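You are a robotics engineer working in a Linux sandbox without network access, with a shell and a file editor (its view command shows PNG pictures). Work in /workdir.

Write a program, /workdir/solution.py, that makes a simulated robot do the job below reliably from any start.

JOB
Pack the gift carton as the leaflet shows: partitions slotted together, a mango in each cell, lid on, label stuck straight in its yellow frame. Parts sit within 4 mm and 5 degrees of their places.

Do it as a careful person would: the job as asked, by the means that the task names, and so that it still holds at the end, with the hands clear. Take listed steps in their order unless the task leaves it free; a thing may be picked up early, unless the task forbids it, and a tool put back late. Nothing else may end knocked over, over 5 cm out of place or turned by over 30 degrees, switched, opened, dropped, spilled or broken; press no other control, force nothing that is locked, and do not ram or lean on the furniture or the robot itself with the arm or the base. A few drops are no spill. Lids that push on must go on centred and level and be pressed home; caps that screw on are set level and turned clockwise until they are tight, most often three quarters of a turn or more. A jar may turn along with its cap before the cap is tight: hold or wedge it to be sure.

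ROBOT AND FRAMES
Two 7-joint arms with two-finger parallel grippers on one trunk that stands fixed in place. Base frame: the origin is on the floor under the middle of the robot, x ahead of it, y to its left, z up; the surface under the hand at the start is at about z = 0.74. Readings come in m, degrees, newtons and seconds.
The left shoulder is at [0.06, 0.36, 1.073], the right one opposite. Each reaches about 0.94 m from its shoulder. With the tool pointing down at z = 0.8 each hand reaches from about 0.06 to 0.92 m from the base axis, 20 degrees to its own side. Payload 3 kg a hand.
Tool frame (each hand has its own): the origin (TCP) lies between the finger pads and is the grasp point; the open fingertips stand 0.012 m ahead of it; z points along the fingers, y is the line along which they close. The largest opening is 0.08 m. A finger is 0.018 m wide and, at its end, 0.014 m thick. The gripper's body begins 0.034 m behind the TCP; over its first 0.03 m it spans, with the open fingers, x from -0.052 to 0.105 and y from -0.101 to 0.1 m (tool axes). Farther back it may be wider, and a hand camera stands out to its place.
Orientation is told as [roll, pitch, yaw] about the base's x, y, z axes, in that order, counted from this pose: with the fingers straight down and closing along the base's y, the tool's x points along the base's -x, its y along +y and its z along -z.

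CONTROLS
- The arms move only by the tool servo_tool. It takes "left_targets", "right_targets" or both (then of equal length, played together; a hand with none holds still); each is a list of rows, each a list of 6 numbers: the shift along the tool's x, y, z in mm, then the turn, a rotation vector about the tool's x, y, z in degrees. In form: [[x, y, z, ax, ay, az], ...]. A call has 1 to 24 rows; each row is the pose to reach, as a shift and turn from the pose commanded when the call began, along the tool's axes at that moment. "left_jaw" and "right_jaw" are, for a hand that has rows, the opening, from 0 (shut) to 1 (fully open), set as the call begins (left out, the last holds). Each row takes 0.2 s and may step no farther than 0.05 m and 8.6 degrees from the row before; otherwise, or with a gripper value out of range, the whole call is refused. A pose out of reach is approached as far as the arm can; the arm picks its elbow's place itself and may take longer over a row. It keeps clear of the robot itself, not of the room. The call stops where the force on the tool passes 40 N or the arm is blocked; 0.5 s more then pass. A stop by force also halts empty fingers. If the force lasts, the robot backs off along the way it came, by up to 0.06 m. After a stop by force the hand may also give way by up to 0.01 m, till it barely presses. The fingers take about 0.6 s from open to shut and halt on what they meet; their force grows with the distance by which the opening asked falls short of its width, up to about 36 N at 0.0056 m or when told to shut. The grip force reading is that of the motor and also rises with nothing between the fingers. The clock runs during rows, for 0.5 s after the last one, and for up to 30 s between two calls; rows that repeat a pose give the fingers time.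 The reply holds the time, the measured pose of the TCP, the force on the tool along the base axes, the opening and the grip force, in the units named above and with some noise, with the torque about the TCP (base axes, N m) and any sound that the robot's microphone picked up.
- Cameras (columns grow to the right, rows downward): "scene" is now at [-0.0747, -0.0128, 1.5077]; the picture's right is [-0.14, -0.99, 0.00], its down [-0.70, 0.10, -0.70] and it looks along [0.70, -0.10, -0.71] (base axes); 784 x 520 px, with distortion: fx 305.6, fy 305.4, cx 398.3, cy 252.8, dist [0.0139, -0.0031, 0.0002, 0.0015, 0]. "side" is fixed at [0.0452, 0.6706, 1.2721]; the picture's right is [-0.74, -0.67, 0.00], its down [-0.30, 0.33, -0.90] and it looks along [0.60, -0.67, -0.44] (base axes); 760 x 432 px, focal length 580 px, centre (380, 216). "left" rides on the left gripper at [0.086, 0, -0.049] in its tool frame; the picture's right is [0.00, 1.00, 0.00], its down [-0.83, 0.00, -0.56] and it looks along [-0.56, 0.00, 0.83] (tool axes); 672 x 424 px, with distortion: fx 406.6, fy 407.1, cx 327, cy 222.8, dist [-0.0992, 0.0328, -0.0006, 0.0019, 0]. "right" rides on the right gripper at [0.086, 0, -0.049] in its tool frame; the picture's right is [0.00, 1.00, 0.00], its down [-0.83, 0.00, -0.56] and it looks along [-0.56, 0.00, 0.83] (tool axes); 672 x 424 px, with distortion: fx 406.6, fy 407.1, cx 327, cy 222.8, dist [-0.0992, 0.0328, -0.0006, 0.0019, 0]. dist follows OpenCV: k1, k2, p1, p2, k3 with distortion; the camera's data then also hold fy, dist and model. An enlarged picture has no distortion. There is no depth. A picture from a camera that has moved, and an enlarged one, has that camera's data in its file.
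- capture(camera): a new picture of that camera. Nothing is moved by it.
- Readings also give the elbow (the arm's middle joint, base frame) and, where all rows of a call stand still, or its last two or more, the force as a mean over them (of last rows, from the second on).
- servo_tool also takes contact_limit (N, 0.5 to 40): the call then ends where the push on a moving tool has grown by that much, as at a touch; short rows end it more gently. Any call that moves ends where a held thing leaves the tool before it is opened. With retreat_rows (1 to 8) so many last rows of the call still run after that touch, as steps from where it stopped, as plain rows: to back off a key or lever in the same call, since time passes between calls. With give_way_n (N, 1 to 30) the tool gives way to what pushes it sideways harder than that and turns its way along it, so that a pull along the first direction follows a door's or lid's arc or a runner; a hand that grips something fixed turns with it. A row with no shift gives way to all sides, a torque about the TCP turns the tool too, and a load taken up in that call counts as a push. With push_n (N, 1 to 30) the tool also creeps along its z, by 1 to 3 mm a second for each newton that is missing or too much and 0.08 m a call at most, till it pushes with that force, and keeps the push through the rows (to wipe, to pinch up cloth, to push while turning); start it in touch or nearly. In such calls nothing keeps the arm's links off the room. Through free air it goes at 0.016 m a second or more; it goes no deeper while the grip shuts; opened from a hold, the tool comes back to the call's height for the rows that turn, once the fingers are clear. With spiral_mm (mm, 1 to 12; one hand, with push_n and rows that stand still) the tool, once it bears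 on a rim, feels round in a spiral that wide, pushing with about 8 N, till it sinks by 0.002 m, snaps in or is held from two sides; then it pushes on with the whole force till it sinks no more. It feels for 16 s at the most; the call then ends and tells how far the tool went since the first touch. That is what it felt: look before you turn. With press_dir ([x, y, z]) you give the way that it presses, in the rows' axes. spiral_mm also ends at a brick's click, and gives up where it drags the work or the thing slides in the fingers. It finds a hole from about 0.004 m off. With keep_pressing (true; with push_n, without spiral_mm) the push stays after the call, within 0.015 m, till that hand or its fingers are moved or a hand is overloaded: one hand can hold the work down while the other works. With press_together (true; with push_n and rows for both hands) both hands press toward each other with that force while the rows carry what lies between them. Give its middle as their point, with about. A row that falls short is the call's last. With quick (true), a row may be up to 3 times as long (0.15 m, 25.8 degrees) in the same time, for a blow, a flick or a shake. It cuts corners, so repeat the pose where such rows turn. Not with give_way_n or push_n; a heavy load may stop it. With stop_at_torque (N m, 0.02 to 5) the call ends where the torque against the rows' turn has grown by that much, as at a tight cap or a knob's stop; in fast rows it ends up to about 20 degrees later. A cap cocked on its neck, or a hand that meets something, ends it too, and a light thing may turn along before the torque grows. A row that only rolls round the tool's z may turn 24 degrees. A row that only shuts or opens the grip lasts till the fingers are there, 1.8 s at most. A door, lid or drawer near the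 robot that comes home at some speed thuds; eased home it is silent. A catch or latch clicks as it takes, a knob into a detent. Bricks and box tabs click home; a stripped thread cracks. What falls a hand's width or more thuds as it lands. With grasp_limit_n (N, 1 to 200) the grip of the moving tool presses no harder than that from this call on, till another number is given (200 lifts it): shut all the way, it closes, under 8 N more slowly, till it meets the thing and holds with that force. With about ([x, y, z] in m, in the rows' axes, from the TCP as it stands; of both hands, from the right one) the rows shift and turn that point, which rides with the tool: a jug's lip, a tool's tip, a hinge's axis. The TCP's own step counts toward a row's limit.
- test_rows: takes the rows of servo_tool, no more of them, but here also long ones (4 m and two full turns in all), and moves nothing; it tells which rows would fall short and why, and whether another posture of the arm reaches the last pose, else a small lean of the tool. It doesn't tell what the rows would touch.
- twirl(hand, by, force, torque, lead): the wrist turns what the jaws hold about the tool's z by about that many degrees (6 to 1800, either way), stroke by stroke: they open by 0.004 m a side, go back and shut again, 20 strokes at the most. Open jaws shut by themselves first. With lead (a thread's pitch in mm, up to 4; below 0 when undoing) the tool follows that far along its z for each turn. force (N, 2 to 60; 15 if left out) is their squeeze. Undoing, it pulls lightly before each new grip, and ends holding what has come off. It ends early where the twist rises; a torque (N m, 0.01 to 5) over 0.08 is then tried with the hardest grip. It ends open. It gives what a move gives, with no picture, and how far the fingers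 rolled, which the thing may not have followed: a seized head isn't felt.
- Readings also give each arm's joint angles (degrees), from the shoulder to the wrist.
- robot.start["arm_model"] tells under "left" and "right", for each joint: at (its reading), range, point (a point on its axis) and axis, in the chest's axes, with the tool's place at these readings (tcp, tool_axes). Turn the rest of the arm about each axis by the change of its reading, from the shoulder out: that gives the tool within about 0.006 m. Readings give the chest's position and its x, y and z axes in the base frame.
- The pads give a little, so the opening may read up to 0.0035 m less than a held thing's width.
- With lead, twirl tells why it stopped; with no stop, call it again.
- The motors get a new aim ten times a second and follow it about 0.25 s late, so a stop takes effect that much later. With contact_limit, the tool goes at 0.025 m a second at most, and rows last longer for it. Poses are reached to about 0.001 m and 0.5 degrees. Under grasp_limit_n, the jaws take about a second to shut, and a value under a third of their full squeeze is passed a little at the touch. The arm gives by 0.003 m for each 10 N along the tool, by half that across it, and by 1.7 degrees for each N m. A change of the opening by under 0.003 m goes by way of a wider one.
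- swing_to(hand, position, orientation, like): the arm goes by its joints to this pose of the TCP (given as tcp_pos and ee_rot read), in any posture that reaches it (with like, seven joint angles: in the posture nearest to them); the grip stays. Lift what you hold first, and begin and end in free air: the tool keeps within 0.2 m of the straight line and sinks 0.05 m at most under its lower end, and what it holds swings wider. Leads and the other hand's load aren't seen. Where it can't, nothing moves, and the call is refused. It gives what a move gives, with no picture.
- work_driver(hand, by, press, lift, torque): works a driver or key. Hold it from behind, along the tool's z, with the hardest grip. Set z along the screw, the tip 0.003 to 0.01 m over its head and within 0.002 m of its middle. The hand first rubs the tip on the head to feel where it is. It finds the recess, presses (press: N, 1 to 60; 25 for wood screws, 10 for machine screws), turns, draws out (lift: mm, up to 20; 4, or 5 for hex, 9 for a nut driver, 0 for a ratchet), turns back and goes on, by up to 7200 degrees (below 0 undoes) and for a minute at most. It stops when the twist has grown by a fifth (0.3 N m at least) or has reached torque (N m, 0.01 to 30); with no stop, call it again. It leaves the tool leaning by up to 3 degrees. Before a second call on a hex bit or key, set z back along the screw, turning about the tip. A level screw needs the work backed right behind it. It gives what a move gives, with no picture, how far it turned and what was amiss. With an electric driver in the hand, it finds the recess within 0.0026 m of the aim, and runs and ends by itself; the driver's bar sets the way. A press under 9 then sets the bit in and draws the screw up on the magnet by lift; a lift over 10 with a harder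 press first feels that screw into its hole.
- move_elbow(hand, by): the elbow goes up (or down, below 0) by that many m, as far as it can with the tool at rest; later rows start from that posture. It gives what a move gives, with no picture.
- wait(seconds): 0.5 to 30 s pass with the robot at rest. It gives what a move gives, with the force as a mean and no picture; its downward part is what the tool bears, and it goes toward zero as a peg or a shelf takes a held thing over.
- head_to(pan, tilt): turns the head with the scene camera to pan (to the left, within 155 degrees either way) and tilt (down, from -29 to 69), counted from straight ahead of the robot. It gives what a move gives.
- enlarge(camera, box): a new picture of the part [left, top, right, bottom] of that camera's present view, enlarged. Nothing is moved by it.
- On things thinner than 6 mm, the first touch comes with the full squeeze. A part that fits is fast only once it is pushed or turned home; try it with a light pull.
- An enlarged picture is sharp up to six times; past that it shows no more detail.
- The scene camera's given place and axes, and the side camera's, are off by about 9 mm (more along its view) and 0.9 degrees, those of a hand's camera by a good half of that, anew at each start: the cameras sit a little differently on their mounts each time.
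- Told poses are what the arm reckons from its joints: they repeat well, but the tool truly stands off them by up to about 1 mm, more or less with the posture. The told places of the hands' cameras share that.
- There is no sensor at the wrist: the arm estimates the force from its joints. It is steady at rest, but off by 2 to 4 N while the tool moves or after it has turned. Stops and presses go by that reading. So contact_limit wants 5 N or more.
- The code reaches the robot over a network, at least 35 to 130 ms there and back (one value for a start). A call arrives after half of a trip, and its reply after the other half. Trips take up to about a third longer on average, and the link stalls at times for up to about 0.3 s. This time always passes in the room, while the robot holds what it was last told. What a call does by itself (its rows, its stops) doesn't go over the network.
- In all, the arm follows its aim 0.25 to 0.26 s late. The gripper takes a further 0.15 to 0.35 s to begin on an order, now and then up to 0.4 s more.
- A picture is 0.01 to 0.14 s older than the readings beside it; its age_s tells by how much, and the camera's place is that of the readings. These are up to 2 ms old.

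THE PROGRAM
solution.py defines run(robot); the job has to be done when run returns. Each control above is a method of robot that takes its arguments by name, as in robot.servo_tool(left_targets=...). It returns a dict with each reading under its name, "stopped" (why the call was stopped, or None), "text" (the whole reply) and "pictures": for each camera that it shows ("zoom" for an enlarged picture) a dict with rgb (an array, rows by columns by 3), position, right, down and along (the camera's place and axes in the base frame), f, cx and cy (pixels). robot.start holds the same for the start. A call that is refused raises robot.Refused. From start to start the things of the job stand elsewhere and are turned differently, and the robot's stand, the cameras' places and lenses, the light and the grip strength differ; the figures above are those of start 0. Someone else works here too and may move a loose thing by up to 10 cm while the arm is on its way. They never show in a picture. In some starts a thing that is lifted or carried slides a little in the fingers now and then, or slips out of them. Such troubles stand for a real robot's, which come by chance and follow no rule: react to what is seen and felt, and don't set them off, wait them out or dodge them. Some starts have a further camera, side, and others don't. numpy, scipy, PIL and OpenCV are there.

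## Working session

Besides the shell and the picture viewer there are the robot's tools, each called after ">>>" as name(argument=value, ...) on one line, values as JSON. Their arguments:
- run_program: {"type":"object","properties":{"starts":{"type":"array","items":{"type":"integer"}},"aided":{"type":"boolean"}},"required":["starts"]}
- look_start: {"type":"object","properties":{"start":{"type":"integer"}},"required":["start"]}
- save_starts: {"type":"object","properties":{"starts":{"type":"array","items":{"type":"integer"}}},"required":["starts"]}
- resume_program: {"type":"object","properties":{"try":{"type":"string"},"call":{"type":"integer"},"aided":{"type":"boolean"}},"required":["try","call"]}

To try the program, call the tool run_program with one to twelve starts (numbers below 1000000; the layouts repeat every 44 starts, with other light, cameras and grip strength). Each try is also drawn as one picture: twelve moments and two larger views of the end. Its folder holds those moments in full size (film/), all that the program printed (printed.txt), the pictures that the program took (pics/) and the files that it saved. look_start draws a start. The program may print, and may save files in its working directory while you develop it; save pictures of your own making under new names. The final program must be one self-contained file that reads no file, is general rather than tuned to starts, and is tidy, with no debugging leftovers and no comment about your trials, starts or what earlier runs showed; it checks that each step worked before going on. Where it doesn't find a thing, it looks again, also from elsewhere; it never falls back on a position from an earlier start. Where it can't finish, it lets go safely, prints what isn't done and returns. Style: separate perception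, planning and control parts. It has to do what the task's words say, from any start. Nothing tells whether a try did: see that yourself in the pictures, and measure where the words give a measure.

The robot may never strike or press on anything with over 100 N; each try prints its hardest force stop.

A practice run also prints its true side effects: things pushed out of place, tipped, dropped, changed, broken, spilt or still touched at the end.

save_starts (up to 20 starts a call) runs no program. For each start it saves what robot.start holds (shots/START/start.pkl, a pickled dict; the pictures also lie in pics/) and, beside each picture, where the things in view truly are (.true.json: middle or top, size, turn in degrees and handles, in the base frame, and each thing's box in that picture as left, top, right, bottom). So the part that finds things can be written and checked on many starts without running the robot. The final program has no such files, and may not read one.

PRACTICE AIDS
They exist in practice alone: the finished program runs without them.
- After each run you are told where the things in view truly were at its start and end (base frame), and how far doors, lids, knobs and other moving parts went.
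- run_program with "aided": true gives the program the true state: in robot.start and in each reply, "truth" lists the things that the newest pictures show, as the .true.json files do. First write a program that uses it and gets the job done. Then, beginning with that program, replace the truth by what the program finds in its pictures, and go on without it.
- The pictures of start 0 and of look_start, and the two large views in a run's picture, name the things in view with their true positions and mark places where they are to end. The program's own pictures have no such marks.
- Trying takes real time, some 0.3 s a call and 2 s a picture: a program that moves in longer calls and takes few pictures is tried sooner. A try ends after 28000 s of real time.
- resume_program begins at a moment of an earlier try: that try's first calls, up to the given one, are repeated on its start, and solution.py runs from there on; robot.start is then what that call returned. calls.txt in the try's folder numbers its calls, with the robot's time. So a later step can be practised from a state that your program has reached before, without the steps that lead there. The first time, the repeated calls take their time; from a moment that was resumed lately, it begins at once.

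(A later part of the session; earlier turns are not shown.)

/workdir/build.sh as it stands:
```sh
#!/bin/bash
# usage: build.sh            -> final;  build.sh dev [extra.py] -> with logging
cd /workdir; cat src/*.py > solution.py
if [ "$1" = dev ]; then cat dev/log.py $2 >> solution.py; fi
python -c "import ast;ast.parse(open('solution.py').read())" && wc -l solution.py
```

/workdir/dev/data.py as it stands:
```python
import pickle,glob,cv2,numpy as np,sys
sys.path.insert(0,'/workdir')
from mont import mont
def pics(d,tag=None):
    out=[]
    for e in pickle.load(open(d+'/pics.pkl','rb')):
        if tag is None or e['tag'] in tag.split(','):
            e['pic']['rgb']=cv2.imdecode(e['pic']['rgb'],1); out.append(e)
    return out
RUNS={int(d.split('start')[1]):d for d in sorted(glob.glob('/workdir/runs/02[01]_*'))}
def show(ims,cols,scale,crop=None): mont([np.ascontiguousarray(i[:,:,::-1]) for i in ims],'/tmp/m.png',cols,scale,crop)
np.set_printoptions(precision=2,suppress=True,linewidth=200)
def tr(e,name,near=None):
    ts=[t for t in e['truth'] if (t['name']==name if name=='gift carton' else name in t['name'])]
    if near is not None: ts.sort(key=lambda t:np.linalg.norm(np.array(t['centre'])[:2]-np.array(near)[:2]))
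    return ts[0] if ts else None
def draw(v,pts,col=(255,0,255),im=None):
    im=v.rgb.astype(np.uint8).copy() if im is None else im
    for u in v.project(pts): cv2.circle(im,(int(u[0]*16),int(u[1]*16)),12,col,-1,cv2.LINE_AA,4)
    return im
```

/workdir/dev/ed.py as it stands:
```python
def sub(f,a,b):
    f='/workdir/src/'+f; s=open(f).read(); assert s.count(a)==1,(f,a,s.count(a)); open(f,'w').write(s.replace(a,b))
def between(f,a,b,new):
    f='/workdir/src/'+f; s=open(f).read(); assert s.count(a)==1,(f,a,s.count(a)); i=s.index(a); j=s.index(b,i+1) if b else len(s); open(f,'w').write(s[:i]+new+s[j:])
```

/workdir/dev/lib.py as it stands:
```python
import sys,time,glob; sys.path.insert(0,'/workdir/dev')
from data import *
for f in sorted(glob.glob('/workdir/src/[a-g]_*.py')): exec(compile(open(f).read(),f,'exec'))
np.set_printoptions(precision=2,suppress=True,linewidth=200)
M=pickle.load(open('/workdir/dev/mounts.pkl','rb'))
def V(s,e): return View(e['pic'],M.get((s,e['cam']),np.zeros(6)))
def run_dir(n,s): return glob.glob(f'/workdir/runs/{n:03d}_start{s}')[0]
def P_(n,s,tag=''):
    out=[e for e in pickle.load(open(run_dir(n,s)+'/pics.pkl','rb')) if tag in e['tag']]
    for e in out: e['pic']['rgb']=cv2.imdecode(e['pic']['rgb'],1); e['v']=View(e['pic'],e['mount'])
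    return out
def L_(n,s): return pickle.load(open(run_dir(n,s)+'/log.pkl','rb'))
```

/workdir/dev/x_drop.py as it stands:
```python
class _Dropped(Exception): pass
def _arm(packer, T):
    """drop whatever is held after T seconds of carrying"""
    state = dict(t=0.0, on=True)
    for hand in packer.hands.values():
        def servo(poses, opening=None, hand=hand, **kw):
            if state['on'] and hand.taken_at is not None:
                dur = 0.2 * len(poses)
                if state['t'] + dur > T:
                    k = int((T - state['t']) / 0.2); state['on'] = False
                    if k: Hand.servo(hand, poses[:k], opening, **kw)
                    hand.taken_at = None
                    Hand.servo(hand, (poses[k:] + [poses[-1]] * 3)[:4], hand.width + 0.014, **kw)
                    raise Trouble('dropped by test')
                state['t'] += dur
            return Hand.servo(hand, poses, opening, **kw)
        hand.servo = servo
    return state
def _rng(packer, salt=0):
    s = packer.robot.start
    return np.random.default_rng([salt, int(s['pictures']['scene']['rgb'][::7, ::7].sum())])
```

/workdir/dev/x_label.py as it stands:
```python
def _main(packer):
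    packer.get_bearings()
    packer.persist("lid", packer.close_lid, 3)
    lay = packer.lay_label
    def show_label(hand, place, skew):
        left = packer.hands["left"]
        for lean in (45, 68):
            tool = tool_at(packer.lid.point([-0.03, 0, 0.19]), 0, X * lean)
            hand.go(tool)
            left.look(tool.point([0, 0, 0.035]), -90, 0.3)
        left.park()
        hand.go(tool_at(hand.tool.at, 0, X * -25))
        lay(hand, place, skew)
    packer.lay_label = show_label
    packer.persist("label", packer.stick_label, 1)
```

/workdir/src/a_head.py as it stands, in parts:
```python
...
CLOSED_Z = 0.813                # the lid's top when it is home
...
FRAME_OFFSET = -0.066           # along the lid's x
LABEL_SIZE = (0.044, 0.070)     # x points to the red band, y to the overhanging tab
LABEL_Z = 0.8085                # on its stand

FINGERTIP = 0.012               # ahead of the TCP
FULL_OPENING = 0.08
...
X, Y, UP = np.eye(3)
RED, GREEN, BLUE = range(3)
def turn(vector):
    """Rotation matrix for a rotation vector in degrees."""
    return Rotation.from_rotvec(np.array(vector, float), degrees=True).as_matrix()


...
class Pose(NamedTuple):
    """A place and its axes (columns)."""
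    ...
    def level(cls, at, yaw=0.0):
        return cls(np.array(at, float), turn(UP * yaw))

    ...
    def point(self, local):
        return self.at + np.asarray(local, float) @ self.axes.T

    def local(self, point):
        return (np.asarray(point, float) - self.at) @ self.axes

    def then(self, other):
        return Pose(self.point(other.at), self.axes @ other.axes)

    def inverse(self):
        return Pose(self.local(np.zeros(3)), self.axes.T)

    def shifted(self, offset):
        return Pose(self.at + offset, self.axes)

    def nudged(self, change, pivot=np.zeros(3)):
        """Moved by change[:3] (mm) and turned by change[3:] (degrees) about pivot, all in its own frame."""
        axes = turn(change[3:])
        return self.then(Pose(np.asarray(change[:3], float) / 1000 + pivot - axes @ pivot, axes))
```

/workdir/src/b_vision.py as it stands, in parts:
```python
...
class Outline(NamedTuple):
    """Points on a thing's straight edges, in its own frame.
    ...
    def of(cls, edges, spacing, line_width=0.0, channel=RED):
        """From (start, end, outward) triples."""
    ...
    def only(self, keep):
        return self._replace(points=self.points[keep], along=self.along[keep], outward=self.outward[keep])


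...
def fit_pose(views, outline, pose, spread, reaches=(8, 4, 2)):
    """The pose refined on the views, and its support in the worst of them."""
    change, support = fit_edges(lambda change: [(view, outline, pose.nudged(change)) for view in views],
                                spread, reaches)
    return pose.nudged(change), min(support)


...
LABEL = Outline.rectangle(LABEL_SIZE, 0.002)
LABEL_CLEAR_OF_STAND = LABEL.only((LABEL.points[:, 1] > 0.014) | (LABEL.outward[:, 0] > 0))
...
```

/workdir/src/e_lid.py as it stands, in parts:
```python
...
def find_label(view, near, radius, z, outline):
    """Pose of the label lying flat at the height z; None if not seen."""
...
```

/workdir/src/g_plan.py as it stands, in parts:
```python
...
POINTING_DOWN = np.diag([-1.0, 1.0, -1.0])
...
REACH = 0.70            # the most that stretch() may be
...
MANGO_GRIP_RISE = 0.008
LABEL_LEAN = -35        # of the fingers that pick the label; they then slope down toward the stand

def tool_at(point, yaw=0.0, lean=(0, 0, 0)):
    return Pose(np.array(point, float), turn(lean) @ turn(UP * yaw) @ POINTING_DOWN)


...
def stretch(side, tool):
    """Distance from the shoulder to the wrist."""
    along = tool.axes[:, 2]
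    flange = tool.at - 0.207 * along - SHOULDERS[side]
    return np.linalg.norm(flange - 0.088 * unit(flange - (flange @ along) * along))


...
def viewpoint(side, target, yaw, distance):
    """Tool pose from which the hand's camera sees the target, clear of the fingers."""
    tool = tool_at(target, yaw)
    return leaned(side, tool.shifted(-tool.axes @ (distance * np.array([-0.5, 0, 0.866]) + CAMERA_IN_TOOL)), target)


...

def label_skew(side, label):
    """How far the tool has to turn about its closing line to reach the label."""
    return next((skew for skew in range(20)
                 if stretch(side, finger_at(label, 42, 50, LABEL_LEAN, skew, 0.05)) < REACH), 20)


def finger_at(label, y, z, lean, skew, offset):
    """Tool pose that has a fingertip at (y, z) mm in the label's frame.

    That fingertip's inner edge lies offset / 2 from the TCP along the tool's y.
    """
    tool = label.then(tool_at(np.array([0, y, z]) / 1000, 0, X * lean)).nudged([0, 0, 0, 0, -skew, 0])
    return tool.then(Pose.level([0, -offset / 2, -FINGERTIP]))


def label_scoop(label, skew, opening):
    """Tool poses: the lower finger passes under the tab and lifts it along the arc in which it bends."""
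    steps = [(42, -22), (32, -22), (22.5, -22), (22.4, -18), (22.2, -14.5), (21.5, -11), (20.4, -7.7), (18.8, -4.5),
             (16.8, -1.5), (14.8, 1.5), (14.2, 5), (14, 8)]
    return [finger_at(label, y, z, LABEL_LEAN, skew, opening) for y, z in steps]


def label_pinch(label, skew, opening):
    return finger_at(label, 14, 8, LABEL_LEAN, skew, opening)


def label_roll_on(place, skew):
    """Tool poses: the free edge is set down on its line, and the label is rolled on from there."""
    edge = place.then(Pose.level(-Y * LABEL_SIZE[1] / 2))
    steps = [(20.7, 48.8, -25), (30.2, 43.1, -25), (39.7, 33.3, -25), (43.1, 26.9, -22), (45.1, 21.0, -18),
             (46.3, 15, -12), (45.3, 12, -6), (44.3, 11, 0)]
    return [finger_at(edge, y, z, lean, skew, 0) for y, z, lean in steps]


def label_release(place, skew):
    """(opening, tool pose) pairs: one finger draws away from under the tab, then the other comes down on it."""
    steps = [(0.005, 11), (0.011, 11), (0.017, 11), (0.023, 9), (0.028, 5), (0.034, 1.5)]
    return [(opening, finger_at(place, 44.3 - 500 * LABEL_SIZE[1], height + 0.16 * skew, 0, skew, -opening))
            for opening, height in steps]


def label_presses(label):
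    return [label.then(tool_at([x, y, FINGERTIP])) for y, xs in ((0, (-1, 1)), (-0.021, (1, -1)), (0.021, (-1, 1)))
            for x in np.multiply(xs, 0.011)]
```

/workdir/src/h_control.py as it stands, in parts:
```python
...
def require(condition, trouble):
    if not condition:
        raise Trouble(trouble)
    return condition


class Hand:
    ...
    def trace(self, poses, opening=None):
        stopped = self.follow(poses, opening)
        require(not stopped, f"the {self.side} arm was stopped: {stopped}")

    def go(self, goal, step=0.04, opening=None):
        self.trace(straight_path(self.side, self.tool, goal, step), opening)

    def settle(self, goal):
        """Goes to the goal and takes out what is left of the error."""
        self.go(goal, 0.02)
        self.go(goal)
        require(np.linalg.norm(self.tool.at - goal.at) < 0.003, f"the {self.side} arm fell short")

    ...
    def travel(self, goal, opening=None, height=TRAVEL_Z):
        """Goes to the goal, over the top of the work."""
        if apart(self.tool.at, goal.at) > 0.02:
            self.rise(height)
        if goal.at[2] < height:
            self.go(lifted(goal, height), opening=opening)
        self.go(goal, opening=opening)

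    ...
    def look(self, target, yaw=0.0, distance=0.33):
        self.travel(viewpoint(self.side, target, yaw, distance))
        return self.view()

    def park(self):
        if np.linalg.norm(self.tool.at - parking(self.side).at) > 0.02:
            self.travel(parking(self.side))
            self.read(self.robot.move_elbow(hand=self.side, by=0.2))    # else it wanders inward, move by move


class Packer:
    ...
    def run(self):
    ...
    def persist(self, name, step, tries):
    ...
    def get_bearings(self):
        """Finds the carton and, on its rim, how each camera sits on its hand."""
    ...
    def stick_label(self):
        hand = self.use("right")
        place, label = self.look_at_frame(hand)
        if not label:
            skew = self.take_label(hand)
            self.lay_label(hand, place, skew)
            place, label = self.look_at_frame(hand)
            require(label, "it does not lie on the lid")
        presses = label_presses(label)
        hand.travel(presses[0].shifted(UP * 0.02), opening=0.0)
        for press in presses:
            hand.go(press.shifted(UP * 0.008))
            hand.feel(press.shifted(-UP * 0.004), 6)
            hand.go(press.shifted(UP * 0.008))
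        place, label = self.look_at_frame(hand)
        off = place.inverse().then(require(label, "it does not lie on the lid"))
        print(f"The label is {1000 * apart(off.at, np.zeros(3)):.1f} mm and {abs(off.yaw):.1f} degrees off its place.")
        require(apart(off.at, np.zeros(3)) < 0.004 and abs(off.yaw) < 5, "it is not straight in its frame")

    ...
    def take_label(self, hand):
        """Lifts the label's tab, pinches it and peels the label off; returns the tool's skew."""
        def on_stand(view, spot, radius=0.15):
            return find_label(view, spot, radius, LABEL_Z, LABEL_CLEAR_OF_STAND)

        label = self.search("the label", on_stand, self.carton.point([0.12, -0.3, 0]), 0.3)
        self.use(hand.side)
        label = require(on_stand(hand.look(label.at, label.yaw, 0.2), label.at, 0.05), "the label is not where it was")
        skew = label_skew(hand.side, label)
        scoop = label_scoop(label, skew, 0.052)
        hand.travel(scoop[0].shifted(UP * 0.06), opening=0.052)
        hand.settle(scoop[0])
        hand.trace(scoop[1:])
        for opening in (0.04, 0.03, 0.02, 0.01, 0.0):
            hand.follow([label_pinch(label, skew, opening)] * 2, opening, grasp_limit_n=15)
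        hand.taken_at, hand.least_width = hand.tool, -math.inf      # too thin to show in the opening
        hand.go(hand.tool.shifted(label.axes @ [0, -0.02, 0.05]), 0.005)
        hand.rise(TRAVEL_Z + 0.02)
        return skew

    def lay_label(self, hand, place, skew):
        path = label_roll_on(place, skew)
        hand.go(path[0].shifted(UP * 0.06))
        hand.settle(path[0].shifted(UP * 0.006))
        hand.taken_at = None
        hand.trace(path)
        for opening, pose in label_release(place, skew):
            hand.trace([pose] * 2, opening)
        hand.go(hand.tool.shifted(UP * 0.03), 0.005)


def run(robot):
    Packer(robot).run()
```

```bash
cd /workdir/dev && python - <<'E'
from lib import *
for s in (27,35,36,34):
    L=L_(30,s); print('start',s)
    for i,(tag,r) in enumerate(L):
        if 't' in r and ('take_label' in tag) and 'look' not in tag and 'travel' not in tag:
            t=[t for t in r['truth'] if 'label' in t['name']]
            print(i,tag[-14:],(np.array(r['right_tcp_pos'])*1000).round(1),np.round(r['right_ee_rot']),r['right_gripper_width'],r['right_grasp_force'],t and ((np.array(t[0]['centre'])*1000).round(),t[0]['yaw'],t[0]['tilt']),r['stopped'] or '')
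E
```

```text
start 27
65 abel/settle/go [ 797.2 -334.1  810.9] [-35.  -0.   1.] 0.0525 0.0 (array([ 797., -360.,  808.]), -90.0, 0) 
66 abel/settle/go [ 797.2 -334.9  811.4] [-35.  -0.   0.] 0.0525 0.1 (array([ 797., -360.,  808.]), -90.0, 0) 
67 bel/take_label [ 797.6 -361.9  841.4] [-35.  -0.   0.] 0.0525 0.1 (array([ 797., -366.,  821.]), -90.0, 11) 
68 bel/take_label [ 797.6 -357.9  837.6] [-35.   0.   1.] 0.0394 0.0 (array([ 798., -394.,  808.]), -93.0, 0) 
69 bel/take_label [ 796.8 -353.2  835.2] [-35.  -0.   0.] 0.0314 0.0 (array([ 798., -394.,  808.]), -93.0, 0) 
70 bel/take_label [ 797.5 -349.3  831.7] [-35.  -0.   0.] 0.0202 0.0 (array([ 798., -394.,  808.]), -93.0, 0) 
71 bel/take_label [ 797.1 -345.9  829. ] [-35.  -0.   0.] 0.0122 0.0 (array([ 798., -394.,  808.]), -93.0, 0) 
72 bel/take_label [ 797.5 -341.1  826.3] [-35.   0.   0.] 0.0 5.3 (array([ 798., -394.,  808.]), -93.0, 0) 
73 /take_label/go [ 797.5 -361.   876.1] [-35.   0.   0.] 0.0 5.1 (array([ 798., -394.,  808.]), -93.0, 0) 
74 _label/rise/go [ 798.3 -361.   935.4] [-35.   0.   0.] 0.0 4.1 (array([ 798., -394.,  808.]), -93.0, 0) 
start 35
63 abel/settle/go [ 796.6 -332.5  811.9] [-35.   0.   0.] 0.0525 0.0 (array([ 797., -360.,  808.]), -90.0, 0) 
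64 abel/settle/go [ 797.5 -332.8  810.8] [-35.  -0.   1.] 0.0525 0.0 (array([ 797., -360.,  808.]), -90.0, 0) 
65 bel/take_label [ 796.7 -360.7  841.1] [-35.   0.   1.] 0.0525 0.0 (array([ 798., -392.,  808.]), -87.0, 1) 
66 bel/take_label [ 797.3 -355.9  838.5] [-35.   0.   0.] 0.0403 0.0 (array([ 798., -392.,  808.]), -87.0, 1) 
67 bel/take_label [ 798.1 -352.3  834.3] [-35.  -0.   1.] 0.0313 0.0 (array([ 798., -392.,  808.]), -87.0, 1) 
68 bel/take_label [ 796.2 -347.6  832.3] [-35.  -0.   0.] 0.0223 0.1 (array([ 798., -392.,  808.]), -87.0, 1) 
69 bel/take_label [ 797.3 -343.4  829.5] [-35.  -0.   0.] 0.0104 0.2 (array([ 798., -392.,  808.]), -87.0, 1) 
70 bel/take_label [ 797.9 -339.3  825.6] [-35.   0.   0.] 0.0 0.1 (array([ 798., -392.,  808.]), -87.0, 1) 
71 /take_label/go [ 797.3 -359.5  876.1] [-35.   0.   0.] 0.0 0.0 (array([ 798., -392.,  808.]), -87.0, 1) 
72 _label/rise/go [ 797.6 -359.9  934.7] [-35.   0.   0.] 0.0 0.0 (array([ 798., -392.,  808.]), -87.0, 1) 
start 36
63 abel/settle/go [ 798.9 -232.9  811.1] [-35.   0.   0.] 0.0525 0.1 (array([ 797., -260.,  808.]), -90.0, 0) 
64 abel/settle/go [ 798.8 -232.9  811.3] [-35.   0.   0.] 0.0525 0.0 (array([ 797., -260.,  808.]), -90.0, 0) 
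65 bel/take_label [ 797.8 -260.6  841.7] [-35.  -0.   0.] 0.0525 0.1 (array([ 797., -269.,  820.]), -90.0, 0) 
66 bel/take_label [ 798.8 -256.6  838. ] [-35.   0.   0.] 0.0405 0.7 (array([ 797., -270.,  820.]), -90.0, 0) 
67 bel/take_label [ 798.6 -252.3  835.2] [-35.  -0.   0.] 0.0315 0.9 (array([ 797., -268.,  820.]), -90.0, 4) 
68 bel/take_label [ 798.6 -247.5  831.4] [-36.   0.   0.] 0.0198 0.0 (array([ 798., -282.,  808.]), -89.0, 0) 
69 bel/take_label [ 798.3 -243.9  829.6] [-34.   0.   0.] 0.0117 0.0 (array([ 798., -282.,  808.]), -89.0, 0) 
70 bel/take_label [ 799.3 -239.4  826.6] [-35.  -0.   1.] 0.0 23.5 (array([ 798., -282.,  808.]), -89.0, 0) 
71 /take_label/go [ 799.3 -260.1  876.2] [-35.  -0.   1.] 0.0 23.3 (array([ 798., -282.,  808.]), -89.0, 0) 
72 _label/rise/go [ 798.7 -259.6  935.1] [-35.  -0.   1.] 0.0 22.9 (array([ 798., -282.,  808.]), -89.0, 0) 
start 34
63 abel/settle/go [ 796.7 -331.9  811.3] [-35.  -0.   1.] 0.0514 0.0 (array([ 797., -360.,  808.]), -90.0, 0) 
64 abel/settle/go [ 797.  -331.1  811.4] [-35.   0.   0.] 0.0514 0.0 (array([ 797., -360.,  808.]), -90.0, 0) 
65 bel/take_label [ 797.8 -359.4  841.2] [-35.   0.   1.] 0.0514 0.3 (array([ 797., -367.,  819.]), -90.0, 0) 
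66 bel/take_label [ 796.8 -354.6  837.4] [-35.  -0.   0.] 0.0425 0.1 (array([ 797., -365.,  818.]), -90.0, 0) 
67 bel/take_label [ 796.9 -350.3  835.6] [-35.   0.   1.] 0.0322 0.0 (array([ 797., -366.,  819.]), -90.0, 0) 
68 bel/take_label [ 797.4 -346.6  831.5] [-35.   0.   0.] 0.0196 0.0 (array([ 797., -367.,  819.]), -90.0, 0) 
69 bel/take_label [ 796.7 -341.7  829.7] [-35.   0.   1.] 0.0092 0.3 (array([ 797., -367.,  819.]), -90.0, 0) 
70 bel/take_label [ 796.8 -338.5  826.4] [-35.   0.   1.] 0.0004 42.9 (array([ 797., -368.,  818.]), -89.0, 0) 
71 /take_label/go [ 797.  -358.7  875.9] [-35.   0.   1.] 0.0004 43.0 (array([ 797., -377.,  848.]), -90.0, 57) 
72 _label/rise/go [ 796.6 -359.3  935.4] [-35.  -0.   0.] 0.0004 43.2 (array([ 797., -378.,  907.]), -89.0, 57) 
```

```bash
cd /workdir/dev && python - <<'E'
from lib import *
P=P_(30,34); e=[e for e in P if 'take_label/look' in e['tag']][0]; v=e['v']
lab=find_label(v,np.array(tr(e,'label')['centre']),0.05,LABEL_Z,LABEL_CLEAR_OF_STAND)
im=draw(v,lab.point([[x,y,0] for y in (0.010,0.020) for x in np.linspace(-.04,.04,17)]))
S=[e for e in P if 'show_label' in e['tag']]; S2=[e for e in P_(30,24) if 'show_label' in e['tag']]
show([im]+[e['v'].rgb.astype(np.uint8) for e in S+S2[:1]],2,1.0)
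E
```

```text
(no output)
```

View /tmp/m.png

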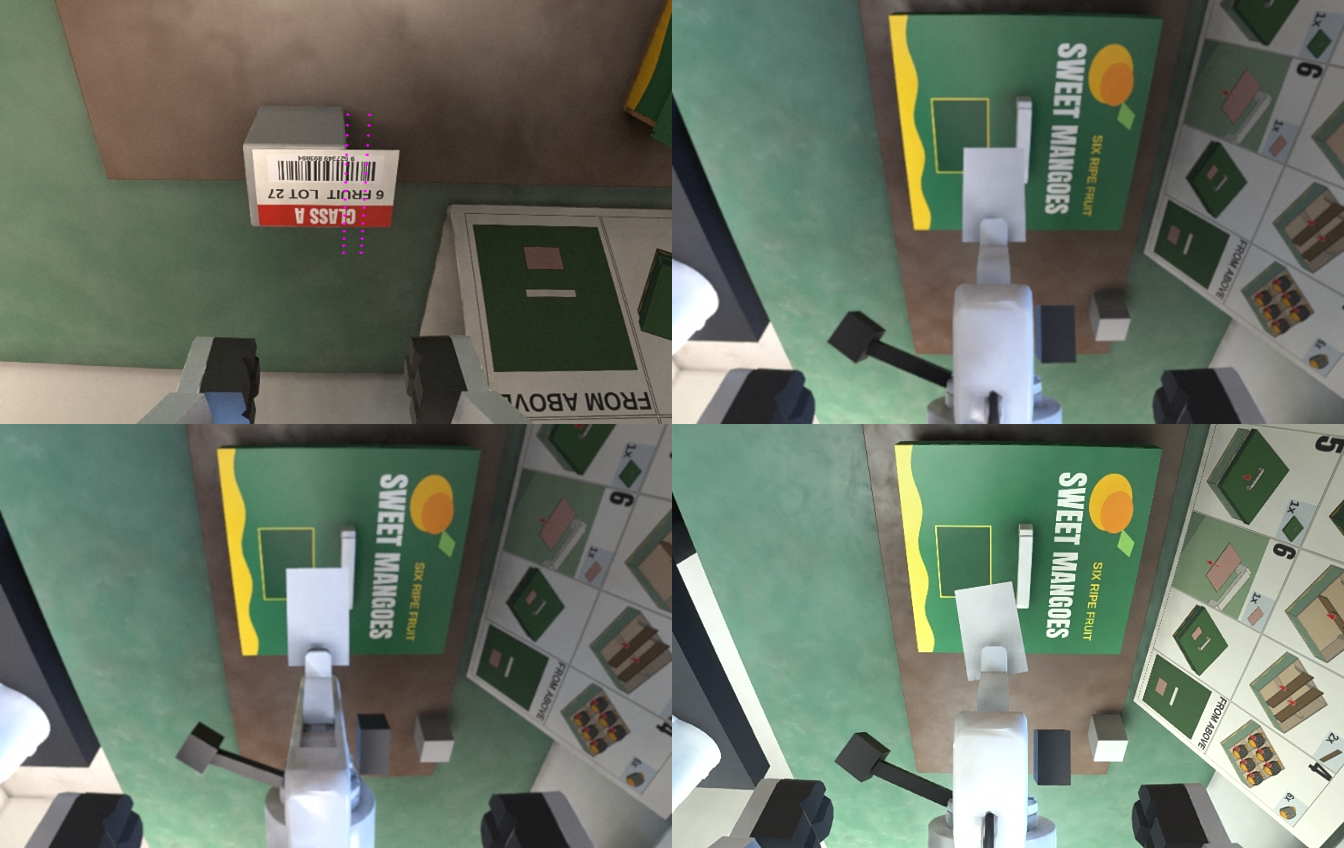

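```bash
cd /workdir && cat >> src/e_lid.py <<'E'


def locate_held_label(view, tool, skew):
    """(how far its free edge stands out of the fingertips, how far it sits aside); None if its back does not show.

    The dark fingertip is measured in the same picture, so the camera's own error drops out.
    """
    tip = tool.then(Pose.level(UP * FINGERTIP))
    label = tip.then(Pose(np.zeros(3), turn(Y * skew) @ turn(-X * 90)))
    outline = LABEL._replace(channel=BLUE).only((LABEL.points[:, 1] < 0.01) | (np.abs(LABEL.points[:, 0]) > 0.013))
    label, support = fit_pose([view], outline, label.nudged([0, 500 * LABEL_SIZE[1] - 1000 * LABEL_FREE, 0, 0, 0, 0]),
                              (3, 6, 1, 4, 1, 4), (16, 8, 4, 2))
    end = Outline.of([(-0.003 * X, 0.003 * X, -UP)], 0.0005, channel=BLUE)
    seen, end_support = fit_pose([view], end, tip, (0, 0, 4, 0, 0, 0), (6, 2))
    aside, along, _ = label.local(seen.at if end_support > 0.6 else tip.at)
    return (along + LABEL_SIZE[1] / 2, aside, label.local(tip.at)[1] + 0.035, support, end_support, tip.inverse().then(label)) if support > 0.6 else None
E
cd dev && python - <<'E'
from ed import *
sub('a_head.py','LABEL_Z = 0.8085                # on its stand\n','LABEL_Z = 0.8085                # on its stand\nLABEL_FREE = 0.054              # how far it should stand out of the fingertips\n')
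E
python - <<'E'
from lib import *
for s in (34,33,24,37,27):
    P=P_(30,s); e=[e for e in P if 'take_label/look' in e['tag']][0]
    lab=find_label(e['v'],np.array(tr(e,'label')['centre']),0.05,LABEL_Z,LABEL_CLEAR_OF_STAND); skew=label_skew('right',lab); L=L_(30,s)
    for e in [e for e in P if 'show_label' in e['tag']]:
        r=L[e['call']][1]; tool=Pose(np.array(r['right_tcp_pos']),Rotation.from_euler('xyz',r['right_ee_rot'],degrees=True).as_matrix()@POINTING_DOWN)
        m=locate_held_label(e['v'],tool,skew)
        print(s,skew,m and (np.array(m[:3])*1000,np.array(m[3:5]),Rotation.from_matrix(turn(X*90)@m[5].axes).as_rotvec(degrees=True)))
E
```

```text
Traceback (most recent call last):
  File "<stdin>", line 6, in <module>
KeyError: 'right_tcp_pos'
```

```bash
cd /workdir/dev && cat > t12.py <<'E'
from lib import *
def tool_of(r,side): return Pose(np.array(r[side+'_tcp_pos']),Rotation.from_euler('xyz',r[side+'_ee_rot'],degrees=True).as_matrix()@POINTING_DOWN)
if __name__=='__main__':
 for s in map(int,sys.argv[2:]):
    n=int(sys.argv[1]); P=P_(n,s); e=[e for e in P if 'take_label/look' in e['tag']][0]
    lab=find_label(e['v'],np.array(tr(e,'label')['centre']),0.05,LABEL_Z,LABEL_CLEAR_OF_STAND); skew=label_skew('right',lab); L=L_(n,s)
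    for e in [e for e in P if 'show_label' in e['tag']]:
        tool=tool_of(L[e['call']-1][1],'right')
        m=locate_held_label(e['v'],tool,skew)
        print(s,skew,m and (np.array(m[:3])*1000,np.array(m[3:5]),Rotation.from_matrix(turn(X*90)@m[5].axes).as_rotvec(degrees=True)))
E
python t12.py 30 34 33 24 37 27
```

```text
34 0 (array([57.36,  0.76, 57.36]), array([0.84, 0.  ]), array([ 2.01, -0.09,  0.48]))
34 0 (array([56.42,  0.71, 57.91]), array([0.94, 1.  ]), array([ 1.24, -0.02,  0.53]))
33 0 (array([49.78, -0.64, 49.78]), array([0.9, 0. ]), array([ 2.25,  0.06, -1.3 ]))
33 0 (array([49.94, -0.81, 49.94]), array([0.99, 0.58]), array([-0.19,  0.03, -1.25]))
24 11 (array([50.14, -0.55, 50.14]), array([0.99, 0.  ]), array([ 2.12,  0.12, 10.32]))
24 11 (array([50.7 , -0.67, 51.07]), array([1., 1.]), array([ 2.13,  0.16, 10.6 ]))
37 0 (array([49.42, -2.18, 49.42]), array([0.89, 0.  ]), array([ 1.7 ,  0.13, -0.92]))
37 0 (array([50.39, -2.29, 50.21]), array([0.99, 1.  ]), array([ 2.14,  0.03, -0.67]))
27 0 None
27 0 None
```

```bash
cd /workdir/dev && python - <<'E'
from ed import *
between('e_lid.py','def locate_held_label',None,'''class Pinch(NamedTuple):
    """How the label sits in the fingers."""
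    free: float         # its length beyond the fingertips
    aside: float        # of the fingers from its middle line
    skew: float         # of the tool about its closing line


def locate_held_label(view, tool, skew):
    """The pinch, from a view of the label's white back; None if it is not in the fingers."""
    tip = tool.then(Pose.level(UP * FINGERTIP))
    label = tip.then(Pose(np.zeros(3), turn(Y * skew) @ turn(-X * 90)))
    outline = LABEL._replace(channel=BLUE).only((LABEL.points[:, 1] < 0.01) | (np.abs(LABEL.points[:, 0]) > 0.013))
    label, support = fit_pose([view], outline, label.shifted(label.axes @ Y * (LABEL_SIZE[1] / 2 - LABEL_FREE)),
                              (3, 6, 1, 4, 1, 4), (16, 8, 4, 2))
    aside, along, _ = label.local(tip.at)
    ahead = tip.axes.T @ -label.axes[:, 1]
    return Pinch(along + LABEL_SIZE[1] / 2, -aside, math.degrees(math.atan2(ahead[0], ahead[2]))) if support > 0.6 else None
''')
sub('g_plan.py','LABEL_LEAN = -35 ','LABEL_LEAN = -50 ')
between('g_plan.py','def label_skew','def finger_at','''def label_skew(side, label):
    """How far the tool has to turn about its closing line to reach the label."""
    return next((skew for skew in range(20)
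                 if stretch(side, finger_at(label, 36, 20, LABEL_LEAN, skew, 0.05)) < REACH), 20)


''')
between('g_plan.py','def label_scoop','def label_presses','''def label_scoop(label, skew, opening):
    """Tool poses: the lower finger passes under the tab and lifts it, without pushing it along."""
    steps = [(36, -18), (27, -18), (19, -18), (19, -13), (19, -9), (18.7, -5), (18.2, -1), (17.7, 2.5), (17.2, 5.5)]
    return [finger_at(label, y, z, LABEL_LEAN, skew, opening) for y, z in steps]


def label_pinch(label, skew, opening):
    return finger_at(label, 17.2, 5.5, LABEL_LEAN, skew, opening)


def label_showing(lid):
    """Tool pose that turns the held label's back up, over a dark part of the lid."""
    return tool_at(lid.point([FRAME_OFFSET, 0, 0.19]), 0, X * 55)


def label_roll_on(place, pinch):
    """Tool poses: the free edge is set down on its line, and the label is rolled on from there."""
    edge = place.then(Pose.level([pinch.aside, -LABEL_SIZE[1] / 2, 0]))
    steps = [(0.39, 0.90, -25), (0.57, 0.80, -25), (0.75, 0.62, -25), (0.81, 0.50, -22), (0.85, 0.39, -18),
             (0.87, 0.28, -12), (0.855, 0.22, -6), (0.835, 0.21, 0)]      # in free lengths, and the lean
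    return [finger_at(edge, 1000 * y * pinch.free, 1000 * z * pinch.free, lean, pinch.skew, 0) for y, z, lean in steps]


def label_release(place, pinch):
    """(opening, tool pose) pairs: one finger draws away from under the tab, then the other comes down on it."""
    edge = place.then(Pose.level([pinch.aside, -LABEL_SIZE[1] / 2, 0]))
    steps = [(0.005, 11), (0.011, 11), (0.017, 11), (0.023, 9), (0.028, 5), (0.034, 1.5)]
    return [(opening, finger_at(edge, 835 * pinch.free, height + 0.16 * abs(pinch.skew), 0, pinch.skew, -opening))
            for opening, height in steps]


''')
sub('h_control.py','''            skew = self.take_label(hand)
            self.lay_label(hand, place, skew)
''','''            self.lay_label(hand, place, self.show_label(hand, self.take_label(hand)))
''')
between('h_control.py','    def lay_label','def run(robot)','''    def show_label(self, hand, skew):
        """Shows the held label to the other hand's camera; returns the pinch."""
        other = self.hands["left"]
        hand.go(label_showing(self.lid))
        view = other.look(hand.tool.point(UP * 0.035), -90, 0.3)
        other.park()
        return require(locate_held_label(view, hand.tool, skew), "it is not in the fingers")

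    def lay_label(self, hand, place, pinch):
        path = label_roll_on(place, pinch)
        hand.go(path[0].shifted(UP * 0.08))
        hand.settle(path[0].shifted(UP * 0.008))
        hand.taken_at = None
        hand.trace([path[0].shifted(UP * 0.003), path[0], *path])
        for opening, pose in label_release(place, pinch):
            hand.trace([pose] * 2, opening)
        hand.go(hand.tool.shifted(UP * 0.03), 0.005)


''')
sub('h_control.py','''        hand.travel(scoop[0].shifted(UP * 0.06), opening=0.052)
        hand.settle(scoop[0])
''','''        hand.travel(viewpoint(hand.side, label.at + Y * 0.03, label.yaw, 0.2))
        hand.go(scoop[0].shifted(UP * 0.05), opening=0.052)
        hand.settle(scoop[0])
''')
sub('h_control.py','''        hand.travel(viewpoint(hand.side, label.at + Y * 0.03, label.yaw, 0.2))
''','')
E
python - <<'E'
from t12 import *
for c in [(0.695,0.04),(0.695,-0.06),(0.695,-0.16),(0.645,0.04),(0.645,-0.06)]:
    lab=Pose.level([c[0]+.152,c[1]-.3,LABEL_Z]); k=label_skew('right',lab); S=label_scoop(lab,k,.052)
    body=np.array([[x,y,-.034] for x in(-.03,.03) for y in(-.101,.101)])
    print(c,k,[round(float(stretch('right',p)),3) for p in (S[0].shifted(UP*.05),S[0],S[-1],label_pinch(lab,k,0).shifted(np.array([0,-.02,.05])))],'body z',[round(p.point(body)[:,2].min(),3) for p in (S[2],label_pinch(lab,k,0))], 'show',round(stretch('right',label_showing(Pose.level([*c,CLOSED_Z]))),3))
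for s in (34,33,24,37):
    P=P_(30,s); L=L_(30,s)
    for e in [e for e in P if 'show_label' in e['tag']][:1]:
        tool=tool_of(L[e['call']-1][1],'right'); print(s,locate_held_label(e['v'],tool,11*(s==24)))
# sign check: synthetic
lab=Pose.level([0.6,0,0.9]); t=finger_at(lab.then(Pose.level([0.002,0,0])),17,0,-90,7,0); tip=t.then(Pose.level(UP*FINGERTIP))
g=tip.then(Pose(np.zeros(3), turn(Y*7)@turn(-X*90))); print(g.axes.round(2), (tip.axes.T@-lab.axes[:,1]))
E
```

```text
(0.695, 0.04) 16 [0.695, 0.702, 0.692, 0.687] body z [np.float64(0.756), np.float64(0.76)] show 0.531
(0.695, -0.06) 7 [0.698, 0.704, 0.697, 0.693] body z [np.float64(0.76), np.float64(0.764)] show 0.499
(0.695, -0.16) 3 [0.696, 0.702, 0.697, 0.693] body z [np.float64(0.762), np.float64(0.765)] show 0.484
(0.645, 0.04) 3 [0.697, 0.703, 0.693, 0.689] body z [np.float64(0.762), np.float64(0.765)] show 0.486
(0.645, -0.06) 0 [0.677, 0.682, 0.675, 0.671] body z [np.float64(0.763), np.float64(0.766)] show 0.45
34 Pinch(free=np.float64(0.0573639201498433), aside=np.float64(-0.0007602613110820225), skew=0.4841713868682712)
33 Pinch(free=np.float64(0.04977663571000297), aside=np.float64(0.0006435512243119018), skew=-1.3015367101748954)
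24 Pinch(free=np.float64(0.050140831416986525), aside=np.float64(0.0005484596984853674), skew=10.318607252454814)
37 Pinch(free=np.float64(0.04941634772160235), aside=np.float64(0.0021793367351130963), skew=-0.9202291676188952)
[[-1.  0. -0.]
 [-0.  1. -0.]
 [-0.  0. -1.]] [ 0.12 -0.    0.99]
```

```bash
cd /workdir && cat dev/x_drop.py > dev/x_label.py && cat >> dev/x_label.py <<'E'
def _main(packer):
    global label_scoop, label_pinch
    off = _rng(packer).choice([-0.003, -0.003, 0.0, 0.003]); S, Pn = label_scoop, label_pinch
    label_scoop = lambda l, *a: S(l.shifted(Y * off), *a)
    label_pinch = lambda l, *a: Pn(l.shifted(Y * off), *a)
    packer.get_bearings()
    packer.persist("lid", packer.close_lid, 3)
    lay = packer.lay_label
    def lay2(hand, place, pinch):
        print('off', off, 'pinch', np.round([pinch.free * 1000, pinch.aside * 1000, pinch.skew], 1)); lay(hand, place, pinch)
    packer.lay_label = lay2
    packer.persist("label", packer.stick_label, 1)
E
./build.sh dev dev/x_label.py
```

```text
1569 solution.py
```

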